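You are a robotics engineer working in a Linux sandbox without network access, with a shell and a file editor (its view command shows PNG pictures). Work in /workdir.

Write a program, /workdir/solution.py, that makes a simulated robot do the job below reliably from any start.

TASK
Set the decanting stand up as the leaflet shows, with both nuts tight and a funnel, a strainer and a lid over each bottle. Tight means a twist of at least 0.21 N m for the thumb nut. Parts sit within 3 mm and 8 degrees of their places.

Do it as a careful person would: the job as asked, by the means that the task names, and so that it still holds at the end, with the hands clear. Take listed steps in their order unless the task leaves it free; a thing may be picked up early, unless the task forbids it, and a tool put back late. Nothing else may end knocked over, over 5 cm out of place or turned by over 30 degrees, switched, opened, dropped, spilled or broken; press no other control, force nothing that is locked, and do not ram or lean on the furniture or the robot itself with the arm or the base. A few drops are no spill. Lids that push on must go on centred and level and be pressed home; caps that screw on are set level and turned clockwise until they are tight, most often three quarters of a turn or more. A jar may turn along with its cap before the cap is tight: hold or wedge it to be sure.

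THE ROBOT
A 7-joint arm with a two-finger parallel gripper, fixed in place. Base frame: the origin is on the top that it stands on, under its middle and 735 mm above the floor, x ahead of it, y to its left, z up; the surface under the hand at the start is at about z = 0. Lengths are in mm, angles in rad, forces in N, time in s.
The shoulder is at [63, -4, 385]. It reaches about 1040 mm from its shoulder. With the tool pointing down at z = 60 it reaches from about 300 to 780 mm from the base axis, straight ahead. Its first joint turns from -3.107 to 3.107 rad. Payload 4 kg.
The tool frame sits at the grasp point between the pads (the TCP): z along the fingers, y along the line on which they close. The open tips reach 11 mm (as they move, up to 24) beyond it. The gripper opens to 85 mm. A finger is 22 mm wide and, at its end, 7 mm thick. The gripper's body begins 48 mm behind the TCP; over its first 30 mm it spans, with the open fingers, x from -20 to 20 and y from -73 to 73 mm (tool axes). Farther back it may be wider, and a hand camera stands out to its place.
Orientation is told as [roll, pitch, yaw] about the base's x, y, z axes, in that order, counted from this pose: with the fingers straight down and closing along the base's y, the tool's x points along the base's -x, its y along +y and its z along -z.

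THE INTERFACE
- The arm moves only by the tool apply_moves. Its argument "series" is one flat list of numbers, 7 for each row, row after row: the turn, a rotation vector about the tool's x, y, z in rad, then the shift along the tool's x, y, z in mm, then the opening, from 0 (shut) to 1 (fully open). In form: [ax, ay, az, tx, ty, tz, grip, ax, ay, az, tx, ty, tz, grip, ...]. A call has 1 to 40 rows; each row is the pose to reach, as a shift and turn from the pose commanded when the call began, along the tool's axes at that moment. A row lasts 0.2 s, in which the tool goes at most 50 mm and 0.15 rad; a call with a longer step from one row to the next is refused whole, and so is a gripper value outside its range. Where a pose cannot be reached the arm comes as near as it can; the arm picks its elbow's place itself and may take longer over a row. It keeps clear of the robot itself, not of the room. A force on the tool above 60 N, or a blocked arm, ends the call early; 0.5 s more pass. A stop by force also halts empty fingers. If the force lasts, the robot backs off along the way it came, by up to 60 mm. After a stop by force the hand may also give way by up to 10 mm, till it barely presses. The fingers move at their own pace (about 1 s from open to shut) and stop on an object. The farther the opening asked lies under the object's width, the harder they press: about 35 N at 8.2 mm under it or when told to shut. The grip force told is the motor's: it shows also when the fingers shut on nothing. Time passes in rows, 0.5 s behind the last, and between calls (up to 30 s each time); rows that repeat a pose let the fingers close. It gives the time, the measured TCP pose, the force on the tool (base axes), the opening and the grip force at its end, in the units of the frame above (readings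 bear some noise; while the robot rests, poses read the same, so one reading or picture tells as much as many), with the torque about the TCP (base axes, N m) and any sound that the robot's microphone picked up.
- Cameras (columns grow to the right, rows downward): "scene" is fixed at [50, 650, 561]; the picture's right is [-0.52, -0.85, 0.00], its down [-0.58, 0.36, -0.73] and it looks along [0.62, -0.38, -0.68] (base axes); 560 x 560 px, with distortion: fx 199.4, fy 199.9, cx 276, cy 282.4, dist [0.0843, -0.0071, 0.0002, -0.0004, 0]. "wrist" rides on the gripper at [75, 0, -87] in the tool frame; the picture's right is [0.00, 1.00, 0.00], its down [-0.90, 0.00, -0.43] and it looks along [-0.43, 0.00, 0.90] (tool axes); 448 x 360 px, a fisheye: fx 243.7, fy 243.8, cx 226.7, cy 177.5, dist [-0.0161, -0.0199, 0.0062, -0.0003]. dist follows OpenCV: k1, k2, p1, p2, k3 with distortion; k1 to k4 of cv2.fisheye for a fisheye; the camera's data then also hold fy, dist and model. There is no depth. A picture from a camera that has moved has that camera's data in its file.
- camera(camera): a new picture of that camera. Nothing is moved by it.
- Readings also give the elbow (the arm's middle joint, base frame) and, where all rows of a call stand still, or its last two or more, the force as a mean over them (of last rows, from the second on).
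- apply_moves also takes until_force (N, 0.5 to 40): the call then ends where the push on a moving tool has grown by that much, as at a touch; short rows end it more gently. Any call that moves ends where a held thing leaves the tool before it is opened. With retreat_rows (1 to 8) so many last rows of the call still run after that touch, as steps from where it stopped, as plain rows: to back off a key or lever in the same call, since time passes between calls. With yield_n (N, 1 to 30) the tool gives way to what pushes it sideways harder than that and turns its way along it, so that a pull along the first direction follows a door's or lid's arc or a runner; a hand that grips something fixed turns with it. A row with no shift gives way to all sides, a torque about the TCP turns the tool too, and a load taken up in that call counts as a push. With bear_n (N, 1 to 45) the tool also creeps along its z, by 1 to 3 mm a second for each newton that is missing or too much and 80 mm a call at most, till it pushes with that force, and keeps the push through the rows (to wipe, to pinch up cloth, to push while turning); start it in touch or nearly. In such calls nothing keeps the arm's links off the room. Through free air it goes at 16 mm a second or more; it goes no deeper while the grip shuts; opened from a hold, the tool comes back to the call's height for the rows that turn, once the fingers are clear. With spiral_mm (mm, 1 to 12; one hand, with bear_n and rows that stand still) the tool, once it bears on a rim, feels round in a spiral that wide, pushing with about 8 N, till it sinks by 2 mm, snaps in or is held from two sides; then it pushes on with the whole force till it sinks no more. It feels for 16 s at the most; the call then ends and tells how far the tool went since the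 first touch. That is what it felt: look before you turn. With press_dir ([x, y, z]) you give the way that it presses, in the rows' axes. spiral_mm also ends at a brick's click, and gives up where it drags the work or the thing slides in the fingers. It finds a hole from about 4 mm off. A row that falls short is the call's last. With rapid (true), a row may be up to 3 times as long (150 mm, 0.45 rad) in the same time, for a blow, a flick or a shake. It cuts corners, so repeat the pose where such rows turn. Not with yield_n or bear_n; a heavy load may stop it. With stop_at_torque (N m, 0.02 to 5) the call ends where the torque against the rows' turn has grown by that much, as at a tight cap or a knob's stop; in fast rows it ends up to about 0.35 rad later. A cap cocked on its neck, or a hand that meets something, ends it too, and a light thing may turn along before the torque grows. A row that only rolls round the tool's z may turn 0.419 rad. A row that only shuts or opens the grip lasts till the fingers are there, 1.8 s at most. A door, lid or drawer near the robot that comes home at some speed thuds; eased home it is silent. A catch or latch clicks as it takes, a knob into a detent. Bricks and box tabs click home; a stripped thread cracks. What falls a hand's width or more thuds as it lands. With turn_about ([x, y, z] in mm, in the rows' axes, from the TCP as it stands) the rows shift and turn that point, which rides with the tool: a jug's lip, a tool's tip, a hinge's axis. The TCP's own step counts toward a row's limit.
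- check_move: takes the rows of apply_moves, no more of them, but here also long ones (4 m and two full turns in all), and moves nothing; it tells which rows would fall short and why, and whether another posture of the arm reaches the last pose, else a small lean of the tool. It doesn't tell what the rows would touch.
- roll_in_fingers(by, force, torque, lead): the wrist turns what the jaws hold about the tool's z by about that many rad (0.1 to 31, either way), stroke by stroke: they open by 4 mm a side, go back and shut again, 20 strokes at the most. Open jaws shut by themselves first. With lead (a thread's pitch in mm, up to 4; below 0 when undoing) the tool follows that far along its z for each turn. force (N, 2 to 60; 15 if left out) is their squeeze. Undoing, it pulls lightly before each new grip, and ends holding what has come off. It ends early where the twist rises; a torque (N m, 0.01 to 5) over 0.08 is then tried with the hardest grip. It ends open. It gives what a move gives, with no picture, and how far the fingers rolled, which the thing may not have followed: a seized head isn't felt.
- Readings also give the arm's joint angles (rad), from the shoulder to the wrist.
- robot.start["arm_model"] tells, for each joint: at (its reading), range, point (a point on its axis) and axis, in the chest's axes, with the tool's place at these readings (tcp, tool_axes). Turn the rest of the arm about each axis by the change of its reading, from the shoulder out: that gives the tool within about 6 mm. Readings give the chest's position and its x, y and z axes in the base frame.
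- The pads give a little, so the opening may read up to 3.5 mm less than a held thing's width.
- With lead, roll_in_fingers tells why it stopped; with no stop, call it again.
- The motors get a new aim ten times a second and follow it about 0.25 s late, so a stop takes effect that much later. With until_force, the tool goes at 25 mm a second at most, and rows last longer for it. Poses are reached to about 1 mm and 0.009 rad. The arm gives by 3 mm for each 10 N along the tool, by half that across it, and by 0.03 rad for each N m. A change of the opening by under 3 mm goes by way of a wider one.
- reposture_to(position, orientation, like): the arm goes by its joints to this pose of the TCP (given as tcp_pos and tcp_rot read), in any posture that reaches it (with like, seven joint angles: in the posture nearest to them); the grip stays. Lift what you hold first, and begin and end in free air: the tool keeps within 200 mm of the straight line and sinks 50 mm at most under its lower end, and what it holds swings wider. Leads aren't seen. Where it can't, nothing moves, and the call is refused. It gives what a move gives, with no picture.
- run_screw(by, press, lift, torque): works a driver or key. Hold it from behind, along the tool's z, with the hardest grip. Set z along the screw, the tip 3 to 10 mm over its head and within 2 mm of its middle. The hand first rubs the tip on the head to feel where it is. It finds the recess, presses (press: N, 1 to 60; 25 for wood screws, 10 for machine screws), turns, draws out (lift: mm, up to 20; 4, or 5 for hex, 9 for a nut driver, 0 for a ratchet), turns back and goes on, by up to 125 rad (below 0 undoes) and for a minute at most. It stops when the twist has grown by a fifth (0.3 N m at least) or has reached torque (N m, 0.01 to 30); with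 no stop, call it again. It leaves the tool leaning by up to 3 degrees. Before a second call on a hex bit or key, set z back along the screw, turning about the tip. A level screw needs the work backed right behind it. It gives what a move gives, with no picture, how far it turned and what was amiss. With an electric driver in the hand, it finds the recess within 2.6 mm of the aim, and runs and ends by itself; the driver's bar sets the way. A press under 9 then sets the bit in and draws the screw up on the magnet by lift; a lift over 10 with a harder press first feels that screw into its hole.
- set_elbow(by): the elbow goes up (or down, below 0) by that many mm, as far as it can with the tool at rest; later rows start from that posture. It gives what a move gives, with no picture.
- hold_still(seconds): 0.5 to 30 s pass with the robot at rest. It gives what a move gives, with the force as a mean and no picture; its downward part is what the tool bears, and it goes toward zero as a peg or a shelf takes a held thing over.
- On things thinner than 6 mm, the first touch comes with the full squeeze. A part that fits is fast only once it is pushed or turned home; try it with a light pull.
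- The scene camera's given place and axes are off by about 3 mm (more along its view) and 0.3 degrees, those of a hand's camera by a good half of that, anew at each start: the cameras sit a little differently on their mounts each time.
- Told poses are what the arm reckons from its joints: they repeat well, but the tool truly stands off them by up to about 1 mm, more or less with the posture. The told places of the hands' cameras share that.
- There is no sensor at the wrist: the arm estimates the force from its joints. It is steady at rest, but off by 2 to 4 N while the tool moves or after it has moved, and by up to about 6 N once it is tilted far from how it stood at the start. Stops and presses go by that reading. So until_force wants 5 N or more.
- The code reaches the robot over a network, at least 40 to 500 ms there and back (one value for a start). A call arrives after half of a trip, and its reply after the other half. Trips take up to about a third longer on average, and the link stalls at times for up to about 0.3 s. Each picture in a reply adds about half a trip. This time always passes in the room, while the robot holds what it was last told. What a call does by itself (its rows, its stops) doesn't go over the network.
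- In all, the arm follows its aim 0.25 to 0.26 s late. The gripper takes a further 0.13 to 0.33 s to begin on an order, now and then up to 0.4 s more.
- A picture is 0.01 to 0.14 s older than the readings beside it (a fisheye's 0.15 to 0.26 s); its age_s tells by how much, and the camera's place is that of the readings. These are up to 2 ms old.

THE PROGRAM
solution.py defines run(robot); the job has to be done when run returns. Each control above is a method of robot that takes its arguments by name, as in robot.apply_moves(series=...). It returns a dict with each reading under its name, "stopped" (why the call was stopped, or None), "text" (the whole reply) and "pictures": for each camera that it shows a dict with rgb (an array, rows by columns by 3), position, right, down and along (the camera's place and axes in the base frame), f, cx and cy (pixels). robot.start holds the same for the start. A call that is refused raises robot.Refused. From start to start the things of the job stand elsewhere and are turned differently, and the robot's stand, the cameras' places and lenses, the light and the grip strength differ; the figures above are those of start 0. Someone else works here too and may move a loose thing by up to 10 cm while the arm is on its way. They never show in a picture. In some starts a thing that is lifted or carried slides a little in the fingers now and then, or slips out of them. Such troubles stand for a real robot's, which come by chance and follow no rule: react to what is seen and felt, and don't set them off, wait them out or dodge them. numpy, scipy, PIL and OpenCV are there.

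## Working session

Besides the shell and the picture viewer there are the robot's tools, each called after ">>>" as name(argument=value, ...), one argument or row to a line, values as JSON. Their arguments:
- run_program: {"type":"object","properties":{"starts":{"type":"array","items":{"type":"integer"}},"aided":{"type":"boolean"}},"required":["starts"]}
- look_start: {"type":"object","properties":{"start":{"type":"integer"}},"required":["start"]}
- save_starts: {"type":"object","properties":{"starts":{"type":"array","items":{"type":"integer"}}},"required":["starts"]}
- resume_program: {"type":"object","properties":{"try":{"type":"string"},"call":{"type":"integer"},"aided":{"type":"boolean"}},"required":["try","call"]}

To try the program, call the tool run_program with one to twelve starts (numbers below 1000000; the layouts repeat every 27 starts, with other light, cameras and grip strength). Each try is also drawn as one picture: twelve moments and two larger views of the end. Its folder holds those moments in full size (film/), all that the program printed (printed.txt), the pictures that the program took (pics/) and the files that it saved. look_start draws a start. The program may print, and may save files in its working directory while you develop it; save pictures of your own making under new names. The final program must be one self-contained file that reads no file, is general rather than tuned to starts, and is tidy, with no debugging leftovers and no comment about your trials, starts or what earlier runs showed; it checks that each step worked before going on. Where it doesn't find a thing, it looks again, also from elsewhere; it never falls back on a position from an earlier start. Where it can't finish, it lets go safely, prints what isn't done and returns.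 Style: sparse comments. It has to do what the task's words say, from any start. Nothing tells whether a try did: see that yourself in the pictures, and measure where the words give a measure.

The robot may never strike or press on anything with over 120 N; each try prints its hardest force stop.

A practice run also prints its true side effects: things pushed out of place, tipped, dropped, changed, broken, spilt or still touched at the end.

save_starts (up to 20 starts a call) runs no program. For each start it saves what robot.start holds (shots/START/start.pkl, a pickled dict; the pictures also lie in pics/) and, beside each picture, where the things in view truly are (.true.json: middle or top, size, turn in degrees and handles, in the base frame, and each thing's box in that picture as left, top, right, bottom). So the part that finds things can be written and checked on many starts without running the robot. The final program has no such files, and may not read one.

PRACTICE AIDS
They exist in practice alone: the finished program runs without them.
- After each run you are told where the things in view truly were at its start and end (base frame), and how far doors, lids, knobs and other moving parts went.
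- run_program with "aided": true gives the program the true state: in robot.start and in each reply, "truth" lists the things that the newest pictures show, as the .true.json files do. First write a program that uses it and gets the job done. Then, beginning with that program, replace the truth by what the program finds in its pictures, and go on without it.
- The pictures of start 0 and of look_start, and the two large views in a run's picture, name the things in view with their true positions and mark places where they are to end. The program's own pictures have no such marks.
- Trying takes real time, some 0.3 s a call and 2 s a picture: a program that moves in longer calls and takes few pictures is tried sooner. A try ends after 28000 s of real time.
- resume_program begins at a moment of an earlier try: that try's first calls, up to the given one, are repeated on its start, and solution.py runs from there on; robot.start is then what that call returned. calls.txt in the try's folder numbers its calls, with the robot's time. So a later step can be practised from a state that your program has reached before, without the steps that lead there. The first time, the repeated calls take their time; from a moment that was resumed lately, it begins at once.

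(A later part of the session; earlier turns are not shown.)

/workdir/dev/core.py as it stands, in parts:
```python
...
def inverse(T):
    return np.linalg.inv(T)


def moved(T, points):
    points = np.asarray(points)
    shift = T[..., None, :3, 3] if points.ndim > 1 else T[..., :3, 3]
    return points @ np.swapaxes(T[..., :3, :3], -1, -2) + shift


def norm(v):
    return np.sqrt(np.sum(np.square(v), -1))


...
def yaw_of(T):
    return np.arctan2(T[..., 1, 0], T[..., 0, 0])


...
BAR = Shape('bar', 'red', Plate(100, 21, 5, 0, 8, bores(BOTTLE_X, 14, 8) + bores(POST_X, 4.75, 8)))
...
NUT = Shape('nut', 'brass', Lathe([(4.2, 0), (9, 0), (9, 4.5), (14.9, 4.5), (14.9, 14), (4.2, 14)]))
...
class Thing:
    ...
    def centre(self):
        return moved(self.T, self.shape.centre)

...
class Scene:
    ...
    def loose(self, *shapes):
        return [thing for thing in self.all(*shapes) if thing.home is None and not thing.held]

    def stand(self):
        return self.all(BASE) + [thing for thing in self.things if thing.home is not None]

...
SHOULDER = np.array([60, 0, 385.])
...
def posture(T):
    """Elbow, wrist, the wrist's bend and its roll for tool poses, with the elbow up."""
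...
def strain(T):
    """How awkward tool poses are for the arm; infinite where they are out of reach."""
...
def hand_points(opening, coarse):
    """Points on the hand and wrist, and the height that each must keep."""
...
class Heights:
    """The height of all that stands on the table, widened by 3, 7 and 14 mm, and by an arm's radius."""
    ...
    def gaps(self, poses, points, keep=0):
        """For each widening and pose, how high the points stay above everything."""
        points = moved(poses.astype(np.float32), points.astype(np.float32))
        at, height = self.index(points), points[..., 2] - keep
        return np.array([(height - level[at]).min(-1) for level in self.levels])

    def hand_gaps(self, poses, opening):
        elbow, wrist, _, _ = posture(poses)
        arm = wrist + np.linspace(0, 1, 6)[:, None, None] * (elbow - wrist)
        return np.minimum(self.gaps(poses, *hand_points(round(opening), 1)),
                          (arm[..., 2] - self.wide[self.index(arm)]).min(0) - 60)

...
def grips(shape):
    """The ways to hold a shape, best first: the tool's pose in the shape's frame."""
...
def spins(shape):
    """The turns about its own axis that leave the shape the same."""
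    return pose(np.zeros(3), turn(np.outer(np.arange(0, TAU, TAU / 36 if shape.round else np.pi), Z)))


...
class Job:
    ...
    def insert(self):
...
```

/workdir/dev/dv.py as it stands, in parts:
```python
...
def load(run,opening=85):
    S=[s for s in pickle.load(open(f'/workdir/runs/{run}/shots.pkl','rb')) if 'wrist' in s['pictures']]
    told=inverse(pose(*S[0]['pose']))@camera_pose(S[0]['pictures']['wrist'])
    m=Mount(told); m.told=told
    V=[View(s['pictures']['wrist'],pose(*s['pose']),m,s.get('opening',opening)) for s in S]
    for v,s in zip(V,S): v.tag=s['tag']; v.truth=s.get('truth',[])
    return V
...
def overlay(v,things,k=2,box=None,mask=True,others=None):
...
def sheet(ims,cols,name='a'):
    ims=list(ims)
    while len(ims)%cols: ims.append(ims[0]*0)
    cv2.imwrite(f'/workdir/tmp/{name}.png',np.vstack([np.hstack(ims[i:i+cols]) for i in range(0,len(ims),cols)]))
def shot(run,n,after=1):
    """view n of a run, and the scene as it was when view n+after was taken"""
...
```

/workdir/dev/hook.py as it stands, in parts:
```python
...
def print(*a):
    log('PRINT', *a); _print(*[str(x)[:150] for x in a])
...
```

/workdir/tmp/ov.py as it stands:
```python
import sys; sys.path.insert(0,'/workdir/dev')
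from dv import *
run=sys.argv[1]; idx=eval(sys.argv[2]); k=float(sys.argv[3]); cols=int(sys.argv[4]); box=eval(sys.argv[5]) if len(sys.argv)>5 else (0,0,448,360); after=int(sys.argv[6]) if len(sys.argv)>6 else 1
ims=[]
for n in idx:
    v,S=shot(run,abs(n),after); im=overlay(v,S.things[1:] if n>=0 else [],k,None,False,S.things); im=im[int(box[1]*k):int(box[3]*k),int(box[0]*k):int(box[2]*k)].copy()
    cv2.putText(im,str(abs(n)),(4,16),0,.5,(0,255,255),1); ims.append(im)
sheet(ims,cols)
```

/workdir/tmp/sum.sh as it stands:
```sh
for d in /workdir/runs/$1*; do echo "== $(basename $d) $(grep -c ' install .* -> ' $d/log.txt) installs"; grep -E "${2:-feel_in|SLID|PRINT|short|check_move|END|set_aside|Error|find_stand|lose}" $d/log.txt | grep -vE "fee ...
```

```bash
cd /workdir; ls runs/022_start72; cut -c1-200 runs/022_start72/log.txt | head -60
```

```text
calls.txt
film
film.png
log.txt
pics
printed.txt
solution.py
v
[ 339 c31 t44] survey [v0 v1 v2..] -> None leaflet@[480.1 507.4  48.2]T61 board@[594.8 330.8  24.4] board@[ 61.4 338.   12.4] nest@[159.1 144.7   8. ] lid@[793.3 225.8  11. ] lid@[354.5 225.3  11. ] n
[ 409 c39 t94] survey  -> None leaflet@[480.1 507.4  48.2]T61 board@[596.1 330.   24.5] board@[ 61.4 338.   12.4] nest@[159.1 143.9   8. ] lid@[793.2 223.9  11. ] lid@[354.5 224.5  11. ] nut@[ 79.8 50
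[ 428 c43 t104] measure nest@[159.1 143.9   8. ] [v19 v20] -> True nest@[159.7 144.    7.8] 0.88
[ 430 c43 t104] make_room nest@[159.7 144.    7.8] SETBACK there is no way to grip the nest
[ 430 c43 t104] install nest SETBACK there is no way to grip the nest
[ 430 c43 t104] PRINT Setback: there is no way to grip the nest
[ 436 c46 t109] recover  -> None 
[ 446 c50 t113] measure nest@[159.7 144.    7.8] [v21 v22] -> True nest@[159.8 144.3   7.7] 0.90
[ 447 c50 t113] make_room nest@[159.8 144.3   7.7] SETBACK there is no way to grip the nest
[ 447 c50 t113] install nest SETBACK there is no way to grip the nest
[ 447 c50 t113] PRINT Setback: there is no way to grip the nest
[ 453 c53 t118] recover  -> None 
[ 464 c57 t121] measure nest@[159.8 144.3   7.7] [v23 v24] -> True nest@[159.6 144.3   7.5] 0.90
[ 464 c57 t121] make_room nest@[159.6 144.3   7.5] SETBACK there is no way to grip the nest
[ 464 c57 t121] install nest SETBACK there is no way to grip the nest
[ 464 c57 t121] PRINT Setback: there is no way to grip the nest
[ 469 c60 t126] recover  -> None 
[ 480 c64 t130] measure nest@[159.6 144.3   7.5] [v25 v26] -> True nest@[159.7 144.2   7.6] 0.90
[ 480 c64 t130] make_room nest@[159.7 144.2   7.6] SETBACK there is no way to grip the nest
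[ 480 c64 t130] install nest SETBACK there is no way to grip the nest
[ 480 c64 t130] PRINT Setback: there is no way to grip the nest
[ 484 c67 t135] recover  -> None 
[ 495 c71 t139] measure nest@[159.7 144.2   7.6] [v27 v28] -> True nest@[159.7 144.3   7.7] 0.89
[ 495 c71 t139] make_room nest@[159.7 144.3   7.7] SETBACK there is no way to grip the nest
[ 495 c71 t139] install nest SETBACK there is no way to grip the nest
[ 495 c71 t139] PRINT Setback: there is no way to grip the nest
[ 502 c74 t144] recover  -> None 
[ 510 c78 t148] measure nest@[159.7 144.3   7.7] [v29 v30] -> True nest@[159.4 144.5   7.4] 0.89
[ 511 c78 t148] make_room nest@[159.4 144.5   7.4] SETBACK there is no way to grip the nest
[ 511 c78 t148] install nest SETBACK there is no way to grip the nest
[ 511 c78 t148] PRINT Setback: there is no way to grip the nest
[ 516 c81 t152] recover  -> None 
[ 525 c85 t156] measure nest@[159.4 144.5   7.4] [v31 v32] -> True nest@[159.5 144.1   7.6] 0.89
[ 526 c85 t156] make_room nest@[159.5 144.1   7.6] SETBACK there is no way to grip the nest
[ 526 c85 t156] install nest SETBACK there is no way to grip the nest
[ 526 c85 t156] PRINT Setback: there is no way to grip the nest
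[ 530 c88 t161] recover  -> None 
[ 538 c92 t165] measure nest@[159.5 144.1   7.6] [v33 v34] -> True nest@[159.8 144.2   7.5] 0.89
[ 540 c92 t165] make_room nest@[159.8 144.2   7.5] SETBACK there is no way to grip the nest
[ 540 c92 t165] install nest SETBACK there is no way to grip the nest
[ 540 c92 t165] PRINT Setback: there is no way to grip the nest
[ 544 c95 t170] recover  -> None 
[ 544 c95 t170] PRINT Stopped, as there is no way to grip the nest.
[ 545 c96 t171] PRINT Not done: fit a nest, fit a bottle, fit a bottle, fit a sleeve, fit a sleeve, fit a bar, fit a nut, fit a nut, fit a funnel, fit a funnel, fit a strainer, fit a strainer, fit a l
[ 545 c96 t171] END cpu 48 MB 299
```

View /workdir/runs/022_start72/film.png

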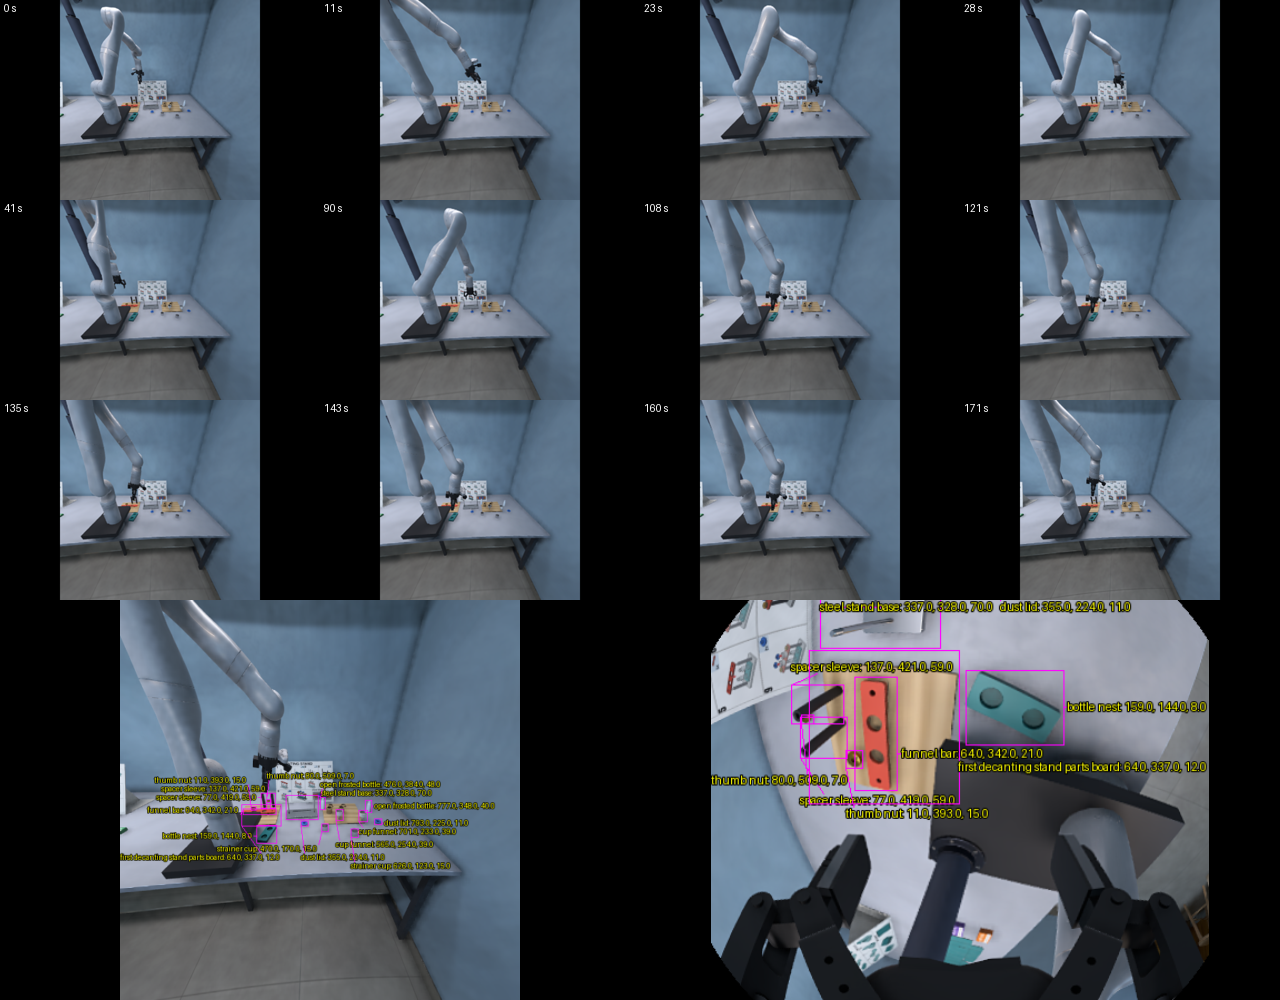

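```bash
cd /workdir; export OPENBLAS_NUM_THREADS=1; python3 tmp/ov.py 022_start72 '[19,20]' 2 2
```

```text
(no output)
```

View /workdir/tmp/a.png

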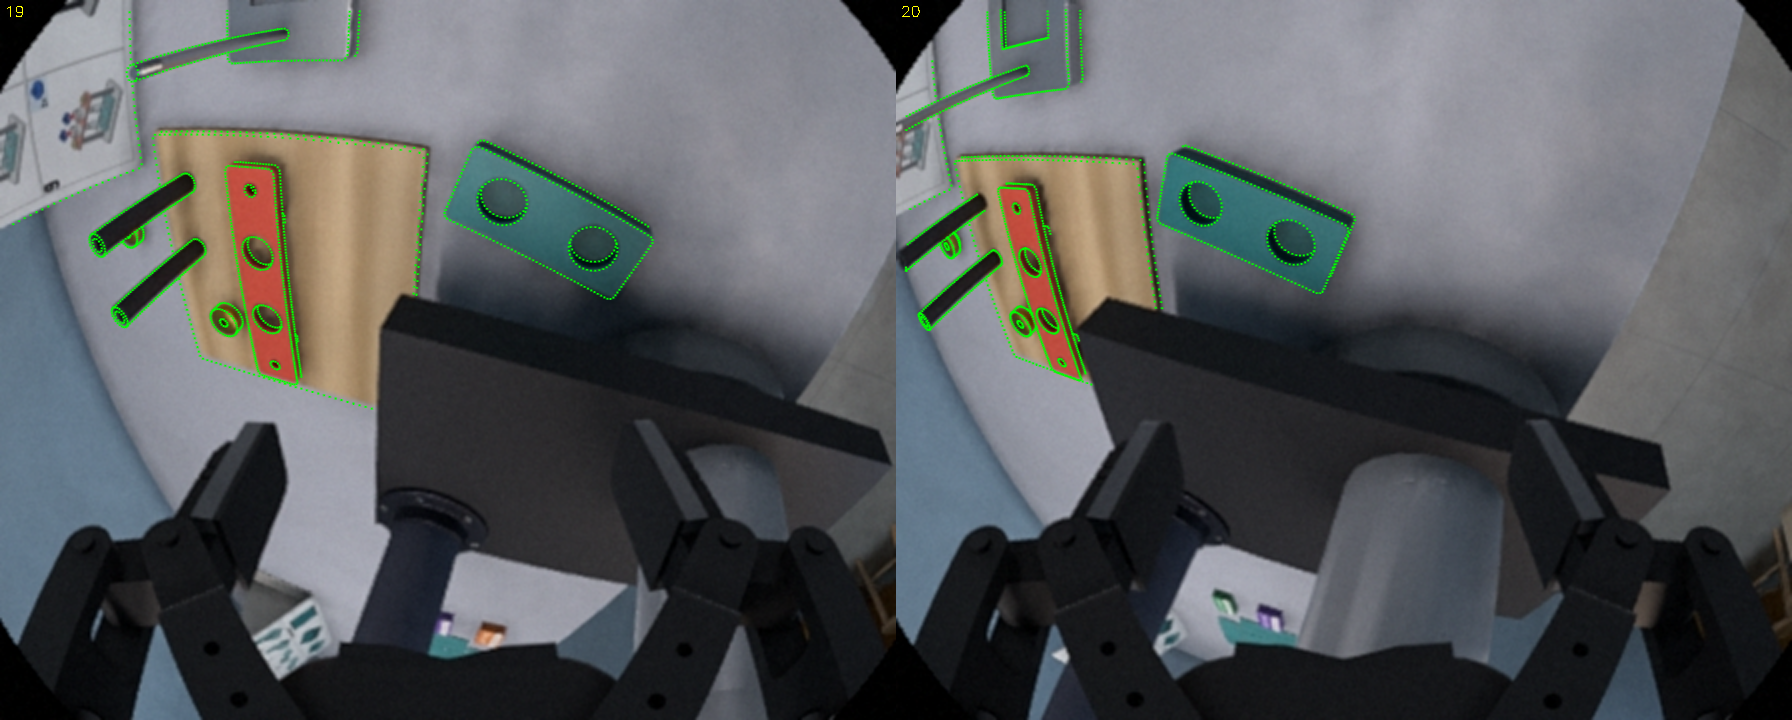

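```bash
cd /workdir; export OPENBLAS_NUM_THREADS=1; cat > tmp/why.py <<'E'
import sys; sys.path.insert(0,'/workdir/dev')
from dv import *
run,n,sh,at=sys.argv[1],int(sys.argv[2]),getattr(core,sys.argv[3]),eval(sys.argv[4])
v,S=shot(run,n)
part=min(S.loose(sh),key=lambda t:norm(t.centre[:2]-at)); H=Heights(S,[part]); base=S.stand()[0]
print(run,part.centre,part.axis,'yaw',np.degrees(yaw_of(part.T)),'bench',S.bench[:3,3],np.degrees(yaw_of(S.bench)), 'in bench',moved(inverse(S.bench),part.centre))
rows=[]
for g in grips(sh):
    P=part.T@spins(sh)@g.T
    st=strain(P); gp=H.hand_gaps(P,g.wide)[0]; gp2=H.hand_gaps(P,g.width)[0]
    own=H.gaps(P,*hand_points(round(g.wide),1))[0]
    _,w,b,r=posture(P)
    for k in range(len(P)): rows.append((g.cost,st[k],min(gp[k],gp2[k]),own[k],np.degrees(np.arccos(-P[k,2,2])),g.wide,norm((w[k]-SHOULDER)[:2]),norm(w[k]-SHOULDER),b[k],r[k],*g.T[:3,3]))
R=np.array(rows); ok=np.isfinite(R[:,1])
print('cost strain gap handgap tilt wide radius dist bend roll gripT')
print(len(R),'reachable',ok.sum(),'clear',(R[:,2]>=0).sum(),'both',(ok&(R[:,2]>=0)).sum())
Q=R[ok]; print(Q[np.argsort(-Q[:,2])[:6]])
Q=R[R[:,2]>=0]; print(Q[np.argsort(Q[:,0])[:6]])
E
python3 tmp/why.py 022_start72 20 NEST '(159,144)'; grep -c . runs/022_start72/calls.txt; grep check_move runs/022_start72/calls.txt | head -3 | cut -c1-200
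```

```text
022_start72 [159.71 144.04   7.8 ] [-0.  0.  1.] yaw 76.6513572277268 bench [355.77 482.62   0.  ] 0.8409449326829342 in bench [-201.01 -335.67    7.8 ]
cost strain gap handgap tilt wide radius dist bend roll gripT
450 reachable 104 clear 6 both 0
[[  5.06   0.42 -59.14 -58.71  40.02  66.   425.05 442.95   0.85   0.04  58.04   0.    23.54]
 [  4.71   0.31 -60.84 -58.17  30.02  66.   378.57 389.51   0.59   0.04  55.14   0.    25.57]
 [  4.65   0.42 -65.55 -60.62  40.02  66.   423.46 441.97   0.84   0.04  56.43   0.    21.62]
 [  5.41   0.74 -76.47 -76.47  50.02  66.   465.26 493.77   1.09   0.04  60.54   0.    21.04]
 [  5.     0.74 -78.08 -78.08  50.02  66.   463.36 492.52   1.08   0.04  58.62   0.    19.43]
 [  4.58   0.74 -79.68 -79.68  50.02  66.   461.47 491.28   1.08   0.04  56.71   0.    17.83]]
[[  0.      inf   5.2    5.2    0.03  54.   175.27 181.02   0.66   1.94   0.     0.    30.44]
 [  0.      inf   5.21   5.21   0.03  54.   175.27 181.02   0.66  -1.2    0.     0.    30.44]
 [  0.6     inf   5.8    7.73   8.58  54.   198.05 204.     0.46   1.97  -0.    -2.16  30.28]
 [  0.6     inf   5.8    7.73   8.58  54.   198.05 204.     0.46  -1.17   0.     2.16  30.28]
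 [  1.2     inf   4.44   6.31  17.17  54.   228.19 235.87   0.29   1.75  -0.    -4.27  29.79]
 [  1.2     inf   4.44   6.31  17.17  54.   228.19 235.87   0.29  -1.39   0.     4.27  29.79]]
96
```

```bash
cd /workdir; python3 - <<'E'
import json,glob
for s in (18,72,99,12,66,93):
    for f in glob.glob(f'shots/{s}/pics/*scene*.true.json'):
        d=json.load(open(f)); d=d if isinstance(d,list) else d.get('things',d)
        print(s,[(t['name'][:6],t['centre'],t['yaw']) for t in d if t['name'] in('bottle nest','steel stand base')])
E
sh tmp/sum.sh 022_start54 'DROP|PRINT|lose|measure|set_aside' 140 | tail -22; sh tmp/sum.sh 022_start58 'DROP|PRINT|lose|measure|set_aside|short' 140 | tail -32
```

```text
18 [('steel ', [337.0, 328.0, 70.0], 2.0), ('bottle', [159.0, 144.0, 8.0], 77.0)]
72 [('steel ', [337.0, 328.0, 70.0], 2.0), ('bottle', [159.0, 144.0, 8.0], 77.0)]
99 [('steel ', [337.0, 328.0, 70.0], 2.0), ('bottle', [159.0, 144.0, 8.0], 77.0)]
12 [('steel ', [375.0, 300.0, 70.0], 0.0), ('bottle', [180.0, 202.0, 16.0], 0.0)]
66 [('steel ', [375.0, 300.0, 70.0], 0.0), ('bottle', [180.0, 202.0, 16.0], 0.0)]
93 [('steel ', [375.0, 300.0, 70.0], 0.0), ('bottle', [180.0, 202.0, 16.0], 0.0)]
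c393 measure sleeve@[420. 240.1 9.7]T91 [v148 v149] -> False sleeve@[420. 240.1 9.7]T91 0.30
c393 PRINT Setback: the sleeve could not be made out
c404 lose sleeve@[420.6 239.6 9.6]T91 -> None 
c404 measure sleeve@[420.6 239.6 9.6]T91 [v152 v153] -> False sleeve@[420.6 239.6 9.6]T91 0.31
c412 lose sleeve@[419.8 239.9 8.9]T90 -> None 
c412 measure sleeve@[419.8 239.9 8.9]T90 [v156 v157] -> False sleeve@[419.8 239.9 8.9]T90 0.30
c420 lose sleeve@[420.9 238.8 12.2]T85 -> None 
c420 measure sleeve@[420.9 238.8 12.2]T85 [v160 v161] -> False sleeve@[420.9 238.8 12.2]T85 0.33
c428 lose sleeve@[420. 239.6 9.5]T89 -> None 
c428 measure sleeve@[420. 239.6 9.5]T89 [v164 v165] -> False sleeve@[420. 239.6 9.5]T89 0.33
c428 PRINT Setback: the sleeve could not be made out
c439 lose sleeve@[438.6 221.8 9.1]T91 -> None 
c439 measure sleeve@[438.6 221.8 9.1]T91 [v168 v169] -> False sleeve@[438.6 221.8 9.1]T91 0.22
c448 lose sleeve@[417.6 240.9 9.8]T92 -> None 
c448 measure sleeve@[417.6 240.9 9.8]T92 [v172 v173] -> False sleeve@[417.6 240.9 9.8]T92 0.20
c456 lose sleeve@[420.7 239.6 8.8]T90 -> None 
c456 measure sleeve@[420.7 239.6 8.8]T90 [v176 v177] -> False sleeve@[420.7 239.6 8.8]T90 0.33
c464 lose sleeve@[421.1 240.3 10.2]T92 -> None 
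c464 measure sleeve@[421.1 240.3 10.2]T92 [v180 v181] -> False sleeve@[421.1 240.3 10.2]T92 0.31
c464 PRINT Setback: the sleeve could not be made out
c467 PRINT Stopped, as the sleeve could not be made out.
c468 PRINT Not done: fit a sleeve, fit a bar, fit a nut, fit a nut, fit a funnel, fit a funnel, fit a strainer, fit a strainer, fit a lid, f
c448 travel short [425.8 488.5 138.2]t35 [511.1 591.6 267.2]t38 200 [1.166, 1.044, 1.016, 1.196, 1.604, -1.237, -3.054]
c477 travel short [-156.5 221.8 205.9]t6 [-180.7 280.8 326.6]t6 137 [3.065, 1.302, 2.274, 1.976, 2.046, -2.046, -1.747]
c482 lose bottle@[-132.1 663.9 28.9]T64 -> None 
c482 measure bottle@[-132.1 663.9 28.9]T64 [v193 v194] -> False bottle@[-132.1 663.9 28.9]T64 0.14
c482 PRINT Setback: the bottle could not be made out
c494 lose bottle@[ 74.8 449.8 20.1]T90 -> None 
c494 measure bottle@[ 74.8 449.8 20.1]T90 [v197 v198] -> False bottle@[ 74.8 449.8 20.1]T90 0.03
c503 lose bottle@[305. 343.8 24.3]T74 -> None 
c503 measure bottle@[305. 343.8 24.3]T74 [v201 v202] -> False bottle@[305. 343.8 24.3]T74 0.08
c536 travel short [-156.5 221.8 205.9]t6 [-180.7 281.3 325.4]t6 136 [3.061, 1.3, 2.267, 1.974, 2.044, -2.046, -1.747]
c540 travel short [608.8 601.1 125.8]t35 [-178.2 284.9 360.2]t6 893 [3.061, 1.218, 2.278, 1.897, 2.093, -2.049, -1.772]
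c544 travel short [697.3 530.2 86.3]t35 [-175.3 289.7 390.9]t5 967 [3.06, 1.134, 2.271, 1.817, 2.135, -2.049, -1.812]
c545 lose bottle@[690.3 656.5 26.4]T70 -> None 
c545 measure bottle@[690.3 656.5 26.4]T70 [v217 v218] -> False bottle@[690.3 656.5 26.4]T70 0.00
c557 lose bottle@[492.1 570.3 16.7]T86 -> None 
c557 measure bottle@[492.1 570.3 16.7]T86 [v221 v222] -> False bottle@[492.1 570.3 16.7]T86 0.08
c557 PRINT Setback: the bottle could not be made out
c568 travel short [485. 565.4 228.5]t25 [495.5 508.5 203.5]t25 63 [1.162, 1.194, 1.241, 1.176, 1.63, -1.536, -3.067]
c574 lose bottle@[353.4 311.3 39.8]T87 -> None 
c574 measure bottle@[353.4 311.3 39.8]T87 [v225 v226] -> False bottle@[353.4 311.3 39.8]T87 0.11
c607 travel short [-156.5 221.8 205.9]t6 [-180.6 281. 325.7]t6 136 [3.065, 1.3, 2.269, 1.976, 2.046, -2.042, -1.745]
c612 lose bottle@[-103.3 664.8 25.9]T72 -> None 
c612 measure bottle@[-103.3 664.8 25.9]T72 [v241 v242] -> False bottle@[-103.3 664.8 25.9]T72 0.13
c645 travel short [-156.5 221.8 205.9]t6 [-181.4 281.7 326.1]t6 137 [3.061, 1.299, 2.265, 1.97, 2.044, -2.046, -1.747]
c650 lose bottle@[-134.9 665.3 26.4]T70 -> None 
c650 measure bottle@[-134.9 665.3 26.4]T70 [v257 v258] -> False bottle@[-134.9 665.3 26.4]T70 0.14
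c683 travel short [-156.5 221.8 205.9]t6 [-181.6 281.9 326.1]t6 137 [3.063, 1.3, 2.269, 1.972, 2.042, -2.046, -1.747]
c688 lose bottle@[-111.7 665.7 25.7]T71 -> None 
c688 measure bottle@[-111.7 665.7 25.7]T71 [v273 v274] -> False bottle@[-111.7 665.7 25.7]T71 0.25
c688 PRINT Setback: the bottle could not be made out
c691 PRINT Stopped, as the bottle could not be made out.
c692 PRINT Not done: fit a bottle, fit a sleeve, fit a sleeve, fit a bar, fit a nut, fit a nut, fit a funnel, fit a funnel, fit a strainer, 
```

```bash
cd /workdir; export OPENBLAS_NUM_THREADS=1; python3 - <<'E'
import sys; sys.path.insert(0,'/workdir/dev')
from dv import *
ims=[]
for run,n in (('022_start54',148),('022_start54',149)):
    v,S=shot(run,n); ims.append(overlay(v,[],1.5,None,False))
for run in ('022_start65','022_start76','022_start77','022_start75'):
    import glob,os
    n=len(glob.glob(f'/workdir/runs/{run}/v/*'))-1
    v,S=shot(run,n); ims.append(overlay(v,S.loose(NUT,BAR),1.5,None,False,S.things))
sheet(ims,2)
E
```

```text
(no output)
```

View /workdir/tmp/a.png

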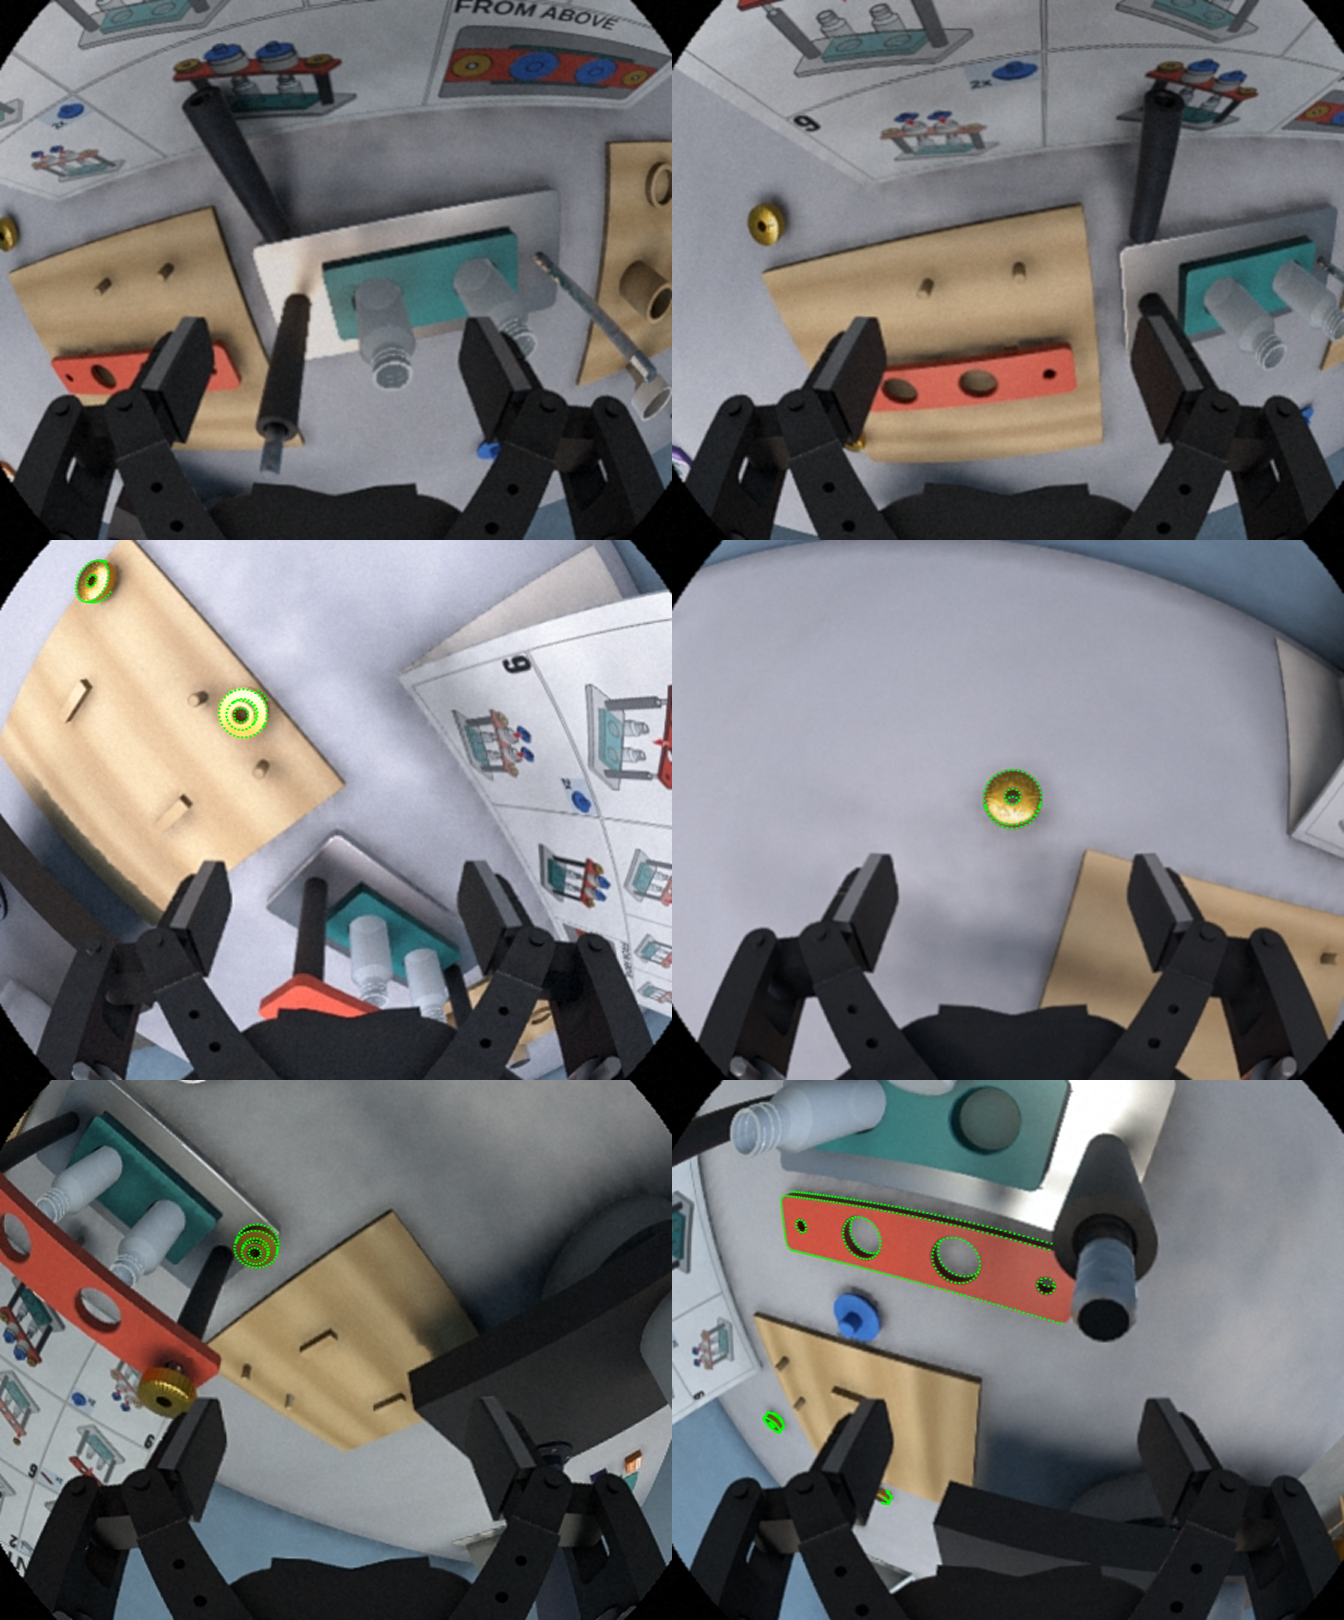

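```bash
cd /workdir; for s in 76 57; do sh tmp/sum.sh 022_start$s 'DROP|PRINT|lose|measure nut|set_aside|take nut|check_move|at_home nut|SLID|feel_in.*nut' 170 | grep -A42 -m1 -E 'nut' | cut -c1-170; echo; done
```

```text
c287 measure nut@[-20. 435.9 15. ] [v78 v79] -> True nut@[-20.8 436. 14.9] 0.64
c295 take nut@[-20.8 436. 14.9] [v78 v79] plan0.4 -> None tool [-20.8 436.1 59.3]t0 o27.7 lean0 q[1.7, 0.869, -0.077, 1.869, 0.147, 0.41, -0.14]
c296 DROP nut 14 16 [269.6 273.9 189.9]
c298 PRINT Setback: slipped (forced)
c298 lose nut@[-0.2 0. 19. ] [285.3 247.2 191.8] -> None 
c308 at_home nut@[285.5 248.2 138. ] [v83 v84] -> False nut@[286.2 248.4 137.9] 0.00[ 0.8 0.2 -0.1] 0.00[ 0.5 -0. -1.6]
c312 at_home nut@[285. 248. 138.] [v85 v86] -> False nut@[285.5 247.2 138. ] 0.00[ 0.5 -0.8 -0. ] 0.00[-0.7 4.2 -0.2]
c342 measure nut@[-105.9 393. 7. ] [v99 v100] -> True nut@[-106. 393.1 7.2] 0.74
c350 take nut@[-106. 393.1 7.2] [v99 v100] plan0.5 -> None tool [-105.6 393.2 51.1]t0 o29.1 lean0 q[1.524, 1.018, -0.675, 1.916, 1.105, 0.637, -1.012]
c362 at_home nut@[286. 247.6 138. ] [v103 v104] -> True nut@[286.4 247.3 138. ] 0.66[ 0.4 -0.3 0. ] 0.68[ 0.6 -0.2 0.3]
c366 measure nut@[253.9 330.8 6.4] [v105 v106] -> True nut@[255. 330. 7.2]T178 0.66
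c374 take nut@[255. 330. 7.2]T178 [v105 v106] plan18.1 -> None tool [246.2 332.7 52.1]t43 o27.7 lean135 q[1.264, 1.145, -0.471, 1.948, 1.346, 1.182, -0.01]
c376 DROP nut 2 19 [246.5 332.7 171.9]
c378 set_aside SETBACK slipped (forced)
c378 PRINT Setback: slipped (forced)
c378 lose nut@[ 6.8 -0.2 20.6] [190.8 357.1 172. ] -> None 
c388 measure nut@[252.2 328.3 6.8] [v111 v112] -> True nut@[253. 328.5 7. ]T179 0.68
c397 take nut@[253. 328.5 7. ]T179 [v111 v112] plan18.4 -> None tool [240.4 326.8 49.2]t57 o29.7 lean124 q[1.536, 1.319, -0.344, 2.231, 1.768, 1.381, 2.779]
c398 weigh_up v114 -> None [-4.1 0. 18.7]t50 0.50 SLID
c399 check_move would fall short: row 11, 12, 13, 14, 15, 16, 17, 18, 19, 20, 21, 22, 23 (row 11: the arm would meet the robot's body; short by 6.0 mm and 1.484 rad; anot
c400 check_move would fall short: row 11, 12, 13, 14, 15, 16, 17, 18 (row 11: joint 5, 7 at its end (1 is at the shoulder); short by 5.0 mm and 1.379 rad; another posture
c401 check_move would fall short: row 11, 12, 13, 14, 15, 16, 17, 18, 19, 20, 21, 22, 23 (row 11: the arm would meet the robot's body; short by 6.0 mm and 1.606 rad; anot
c402 check_move would fall short: row 11, 12, 13, 14, 15, 16, 17, 18, 19, 20, 21, 22, 23 (row 11: the arm would meet the robot's body; short by 8.0 mm and 1.972 rad; anot
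c402 set_aside SETBACK the nut cannot be set down as it is held
c402 PRINT Setback: the nut cannot be set down as it is held
c404 check_move would fall short: row 11, 12, 13, 14, 15, 16, 17, 18, 19, 20, 21, 22, 23 (row 11: the arm would meet the robot's body; short by 6.0 mm and 1.484 rad; anot
c405 check_move would fall short: row 11, 12, 13, 14, 15, 16, 17, 18 (row 11: joint 5, 7 at its end (1 is at the shoulder); short by 4.0 mm and 1.379 rad; another posture
c406 check_move would fall short: row 11, 12, 13, 14, 15, 16, 17, 18, 19, 20, 21, 22, 23 (row 11: the arm would meet the robot's body; short by 6.0 mm and 1.606 rad; anot
c407 check_move would fall short: row 11, 12, 13, 14, 15, 16, 17, 18, 19, 20, 21, 22, 23 (row 11: the arm would meet the robot's body; short by 8.0 mm and 1.972 rad; anot
c407 set_aside SETBACK the nut cannot be set down as it is held
c407 lose nut@[-9.4 0.1 23.3] [240.4 326.8 49.2] -> None 
c419 measure nut@[254.1 336.4 6.8] [v118 v119] -> True nut@[254.2 336.3 6.8]T180 0.66
c427 take nut@[254.2 336.3 6.8]T180 [v118 v119] plan17.8 -> None tool [244.4 336.5 51.1]t46 o30.0 lean135 q[2.255, 1.29, 0.773, 2.18, 0.302, 0.075, -2.178]
c436 set_aside -> None 
c440 lose nut@[-80. 460. 16.4]T110 -> None 
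c440 measure nut@[-80. 460. 16.4]T110 [v123 v124] -> False nut@[-80. 460. 16.4]T110 0.25
c475 measure nut@[-87.8 455. 7.5]T177 [v139 v140] -> True nut@[-87.9 455.2 7.2]T179 0.67
c483 take nut@[-87.9 455.2 7.2]T179 [v139 v140] plan17.1 -> None tool [-94.8 444.7 50.3]t55 o27.7 lean124 q[1.88, 1.461, -0.803, 2.018, 2.023, 1.775, -2.955]
c484 weigh_up v142 -> None [-4.5 -0. 18.9]t48 0.57 SLID
c492 set_aside -> None 
c496 measure nut@[-80. 460. 16.4]T110 [v144 v145] -> True nut@[-74.5 464.8 14.7]T90 0.66
c504 take nut@[-74.5 464.8 14.7]T90 [v144 v145] plan4.5 -> None tool [-88.4 458.5 53. ]t45 o27.7 lean45 q[1.82, 1.422, -0.927, 1.56, 1.581, 1.703, 0.138]
c508 weigh_up v147 -> None [-7.8 0.1 28.9]t43 0.66 SLID

c243 measure nut@[294. -42.8 7. ] [v68 v69] -> True nut@[293.9 -42.5 6.8] 0.77
c252 take nut@[293.9 -42.5 6.8] [v68 v69] plan1.5 -> None tool [294.5 -42.2 50.7]t0 o27.6 lean0 q[-0.688, 1.023, -0.712, 2.529, 1.967, 0.651, -1.962]
c253 DROP nut 8 10 [393.2 31.2 182.3]
c255 PRINT Setback: slipped (forced)
c255 lose nut@[-0.4 0. 18.7] [410.1 52.3 192.3] -> None 
c266 measure nut@[414.3 342.9 7. ] [v73 v74] -> True nut@[414.6 343.1 7. ] 0.69
c274 take nut@[414.6 343.1 7. ] [v73 v74] plan2.2 -> None tool [413.8 346.2 52.6]t11 o29.6 lean11 q[0.686, 1.019, -0.326, 1.567, 0.648, 0.799, 0.534]
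c286 at_home nut@[409.7 51.9 138. ] [v77 v78] -> True nut@[409.8 51.8 138. ] 0.65[ 0.1 -0.1 0.1] 0.67[ 0.3 -0.1 0.8]
c290 measure nut@[166.3 -49.5 6.9] [v79 v80] -> True nut@[164.3 -56.2 6.9] 0.64
c298 take nut@[164.3 -56.2 6.9] [v79 v80] plan3.5 SETBACK the nut slipped out of the fingers
c298 PRINT Setback: the nut slipped out of the fingers
c298 lose nut@[ 1.9 -0. 24. ] [175.9 -59.5 40.4] -> None 
c308 measure nut@[155.6 -42.9 6.9] [v84 v85] -> True nut@[155.5 -42.9 6.9] 0.65
c312 take nut@[155.5 -42.9 6.9] [v84 v85] plan3.5 SETBACK the nut is not where it was
c312 PRINT Setback: the nut is not where it was
c319 measure nut@[155.5 -42.9 6.9] [v87 v88] -> True nut@[155.1 -40.5 7.6]T177 0.68
c327 take nut@[155.1 -40.5 7.6]T177 [v87 v88] plan18.1 -> None tool [164.1 -43.7 52. ]t44 o28.0 lean135 q[-0.106, 1.079, 0.208, 2.217, -0.206, 0.639, 0.333]
c337 set_aside -> None 
c341 measure nut@[320. 400. 16.4]T110 [v92 v93] -> True nut@[311.1 405.1 6.7] 0.55
c349 take nut@[311.1 405.1 6.7] [v92 v93] plan0.9 -> None tool [311.3 406. 50.7]t0 o27.6 lean0 q[1.325, 0.965, 0.485, 1.766, -0.744, 0.599, 0.658]
c352 weigh_up v95 -> None [-2.5 -0.1 31. ]t2 0.57 SLID
c357 feelt2 8 3 -> True nut -7.9! err [0. 0.4 7.9]
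c365 at_home nut@[519.9 -68.9 138. ] [v97 v98] -> False nut@[520.4 -68.9 128. ]T1 0.47[ 1. -0.4 -0.1] 0.70[ 0.5 -0. -10. ]
c369 at_home nut@[520.1 -69.3 138. ] [v99 v100] -> False nut@[521. -69.5 129.5]T2 0.48[ 0.1 -0.4 -0.2] 0.63[ 0.9 -0.2 -8.5]
c369 PRINT Setback: the nut is not seated
c376 measure nut@[521. -69.5 129.5]T2 [v101 v102] -> True nut@[520. -68.5 127. ]T6 0.71
c384 take nut@[520. -68.5 127. ]T6 [v101 v102] plan2.0 -> None tool [521.2 -70.1 175.1]t5 o30.0 lean0 q[0.096, 0.719, 0.461, 1.7, -0.461, 0.901, -0.077]
c387 weigh_up v104 -> None [-1. 0.1 32.3]t1 0.62 SLID
c389 feelt1 8 3 -> True nut -8.9! err [-0.4 -0. 8.9]
c396 at_home nut@[520. -69. 138.] [v105 v106] -> False nut@[520.3 -69.3 127.8]T2 0.46[ 0.8 -0.7 -0.1] 0.71[ 0.3 -0.2 -10.2]
c400 at_home nut@[520.1 -69.2 138. ] [v107 v108] -> False nut@[520.2 -69.8 128.2] 0.48[-0.1 -0.9 -0.2] 0.66[ 0.2 -0.6 -9.8]
c400 PRINT Setback: the nut is not seated
c407 measure nut@[520.2 -69.8 128.2] [v109 v110] -> True nut@[519.7 -68.9 127.3]T5 0.72
c415 take nut@[519.7 -68.9 127.3]T5 [v109 v110] plan1.9 -> None tool [521.8 -70.4 175.5]t4 o28.0 lean0 q[0.065, 0.707, 0.386, 1.696, -0.374, 0.876, 0.178]
c420 feelt0 8 3 -> True nut -8.5! err [0.6 0.5 8.5]
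c427 at_home nut@[519.8 -68.9 138. ] [v113 v114] -> False nut@[520.2 -68.8 127.9]T2 0.46[ 0.8 -0.4 -0.1] 0.71[ 0.4 0.1 -10.1]
c431 at_home nut@[519.8 -69.3 138. ] [v115 v116] -> False nut@[520.9 -69.7 131.2]T1 0.47[-0. -0.5 -0.2] 0.66[ 1.1 -0.4 -6.8]
c431 PRINT Setback: the nut is not seated
c438 measure nut@[520.9 -69.7 131.2]T1 [v117 v118] -> True nut@[519.6 -70.2 128.9]T8 0.67
c446 take nut@[519.6 -70.2 128.9]T8 [v117 v118] plan1.5 -> None tool [522.5 -68.9 173.3]t6 o29.2 lean0 q[0.044, 0.726, 0.281, 1.639, -0.194, 0.913, 0.525]
c449 weigh_up v120 -> None [-0.4 0. 30.3]t5 0.64 SLID
c454 feelt5 8 3 -> True nut -8.8! err [0.5 0.1 8.8]
c461 at_home nut@[519.8 -69.1 138. ] [v122 v123] -> False nut@[519.7 -69.2 128.2]T1 0.45[ 0.4 -0.5 -0.1] 0.69[-0.1 -0.1 -9.8]
```

```bash
cd /workdir; sh tmp/sum.sh 022_start79 'DROP|PRINT|lose|measure|set_aside|take|check_move|at_home|SLID|feel_in' 170 | head -32; sh tmp/sum.sh 022_start73 'DROP|PRINT|lose|measure nut|take nut' 150 | tail -22
```

```text
== 022_start79 1 installs
c47 measure nest@[ 80.2 251.6 16. ] [v19 v20] -> True nest@[ 80.1 252.2 15.5] 0.87
c55 take nest@[ 80.1 252.2 15.5] [v19 v20] plan4.1 -> None tool [ 80.2 251.4 63. ]t0 o41.6 lean0 q[1.525, 0.78, 0.052, 2.501, 0.264, -0.143, -0.171]
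c56 DROP nest 4 11 [136.4 285.8 188.2]
c58 PRINT Setback: slipped (forced)
c58 lose nest@[ 0.1 0. 22.9] [205.6 306.4 193.3] -> None 
c68 lose nest@[133.6 281.7 16.4] -> None 
c68 measure nest@[133.6 281.7 16.4] [v24 v25] -> False nest@[133.6 281.7 16.4] 0.51
c72 measure nest@[133.3 282.6 16.8] [v26 v27] -> True nest@[133.5 282.3 16.7] 0.58
c80 take nest@[133.5 282.3 16.7] [v26 v27] plan5.9 -> None tool [133.7 279.7 65.1]t9 o42.2 lean9 q[0.833, 0.908, -0.583, 2.51, -0.89, -0.508, 1.302]
c83 weigh_up v29 -> None [-2.3 0.6 29.6]t9 0.81 SLID
c95 at_home nest@[284.5 310.4 18. ] [v31 v32] -> True nest@[284.8 310.4 18. ] 0.86[ 0.3 0. -0.6] 0.87[ 0.3 -0. -1.2]
c99 measure bottle@[400.9 143.3 40. ] [v33 v34] -> True bottle@[400.7 143.6 40.3] 0.65
c107 take bottle@[400.7 143.6 40.3] [v33 v34] plan0.7 -> None tool [402.4 143.9 84.9]t11 o27.1 lean11 q[0.712, 0.852, 0.478, 1.927, -0.553, 0.71, 0.475]
c108 DROP bottle 6 11 [315.2 265.8 212.5]
c110 PRINT Setback: slipped (forced)
c110 lose bottle@[ 2. 0. 19.4] [255.6 312.1 226.1] -> None 
c120 measure bottle@[409.2 223.1 14.1]T91 [v38 v39] -> True bottle@[414. 223.1 14.1]T92 0.53
c129 take bottle@[414. 223.1 14.1]T92 [v38 v39] plan4.2 -> None tool [409.4 216.6 55.1]t49 o28.4 lean45 q[-0.213, 1.154, -0.213, 2.25, 1.182, -0.717, 0.75]
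c136 PRINT Setback: the bottle has turned in the fingers
c137 set_aside SETBACK the bottle has turned in the fingers
c137 lose bottle@[-7.9 -0. 16.1] [262.9 326.3 98.4] -> None 
c151 lose bottle@[308. 473.2 25.9]T71 -> None 
c151 measure bottle@[308. 473.2 25.9]T71 [v46 v47] -> False bottle@[308. 473.2 25.9]T71 0.08
c160 lose bottle@[239.9 298.1 51.8]T73 -> None 
c160 measure bottle@[239.9 298.1 51.8]T73 [v50 v51] -> False bottle@[239.9 298.1 51.8]T73 0.15
c164 measure bottle@[120.4 479. 27.1]T68 [v52 v53] -> True bottle@[136.8 491.6 14.5]T89 0.51
c164 PRINT Setback: there is no way to grip the bottle
c171 measure bottle@[136.8 491.6 14.5]T89 [v54 v55] -> True bottle@[153. 493. 16.9]T85 0.46
c171 PRINT Setback: there is no way to grip the bottle
c178 measure bottle@[153. 493. 16.9]T85 [v56 v57] -> True bottle@[157.5 492.3 14.3]T89 0.45
c178 PRINT Setback: there is no way to grip the bottle
c187 lose sleeve@[-0.1 0. 46.5] [279.2 385.8 247.9] -> None 
c246 measure nut@[275.2 226.4 7. ] [v70 v71] -> True nut@[275.4 226.4 7.1] 0.82
c250 take nut@[275.4 226.4 7.1] [v70 v71] plan1.5 SETBACK the nut is not where it was
c250 PRINT Setback: the nut is not where it was
c257 lose nut@[275.4 226.4 7.1] -> None 
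c257 measure nut@[275.4 226.4 7.1] [v73 v74] -> False nut@[275.4 226.4 7.1] 0.06
c261 measure nut@[290.7 171.9 7.2] [v75 v76] -> True nut@[290.7 172.1 7. ] 0.82
c269 take nut@[290.7 172.1 7. ] [v75 v76] plan1.2 -> None tool [290.9 171.7 51.1]t0 o29.5 lean0 q[0.611, 0.813, -0.031, 2.382, -0.415, -0.056, 1.004]
c285 measure nut@[102.1 562.8 7. ] [v81 v82] -> True nut@[101.5 563.1 7.1] 0.77
c293 take nut@[101.5 563.1 7.1] [v81 v82] plan1.0 -> None tool [101.6 563.5 51. ]t0 o30.1 lean0 q[1.435, 1.038, -0.112, 1.403, 0.152, 0.707, 0.836]
c294 DROP nut 4 20 [101.6 563.2 230.8]
c296 PRINT Setback: slipped (forced)
c296 lose nut@[-0.1 0. 18.6] [180.1 543.5 230.9] -> None 
c360 PRINT Setback: no nut was found
c421 PRINT Setback: no nut was found
c482 PRINT Setback: no nut was found
c543 PRINT Setback: no nut was found
c605 PRINT Setback: no nut was found
c666 PRINT Setback: no nut was found
c727 PRINT Setback: no nut was found
c730 PRINT Stopped, as no nut was found.
c731 PRINT Not done: fit a nut, fit a funnel, fit a funnel, fit a strainer, fit a strainer, fit a lid, fit a lid, tighten a nut.
```

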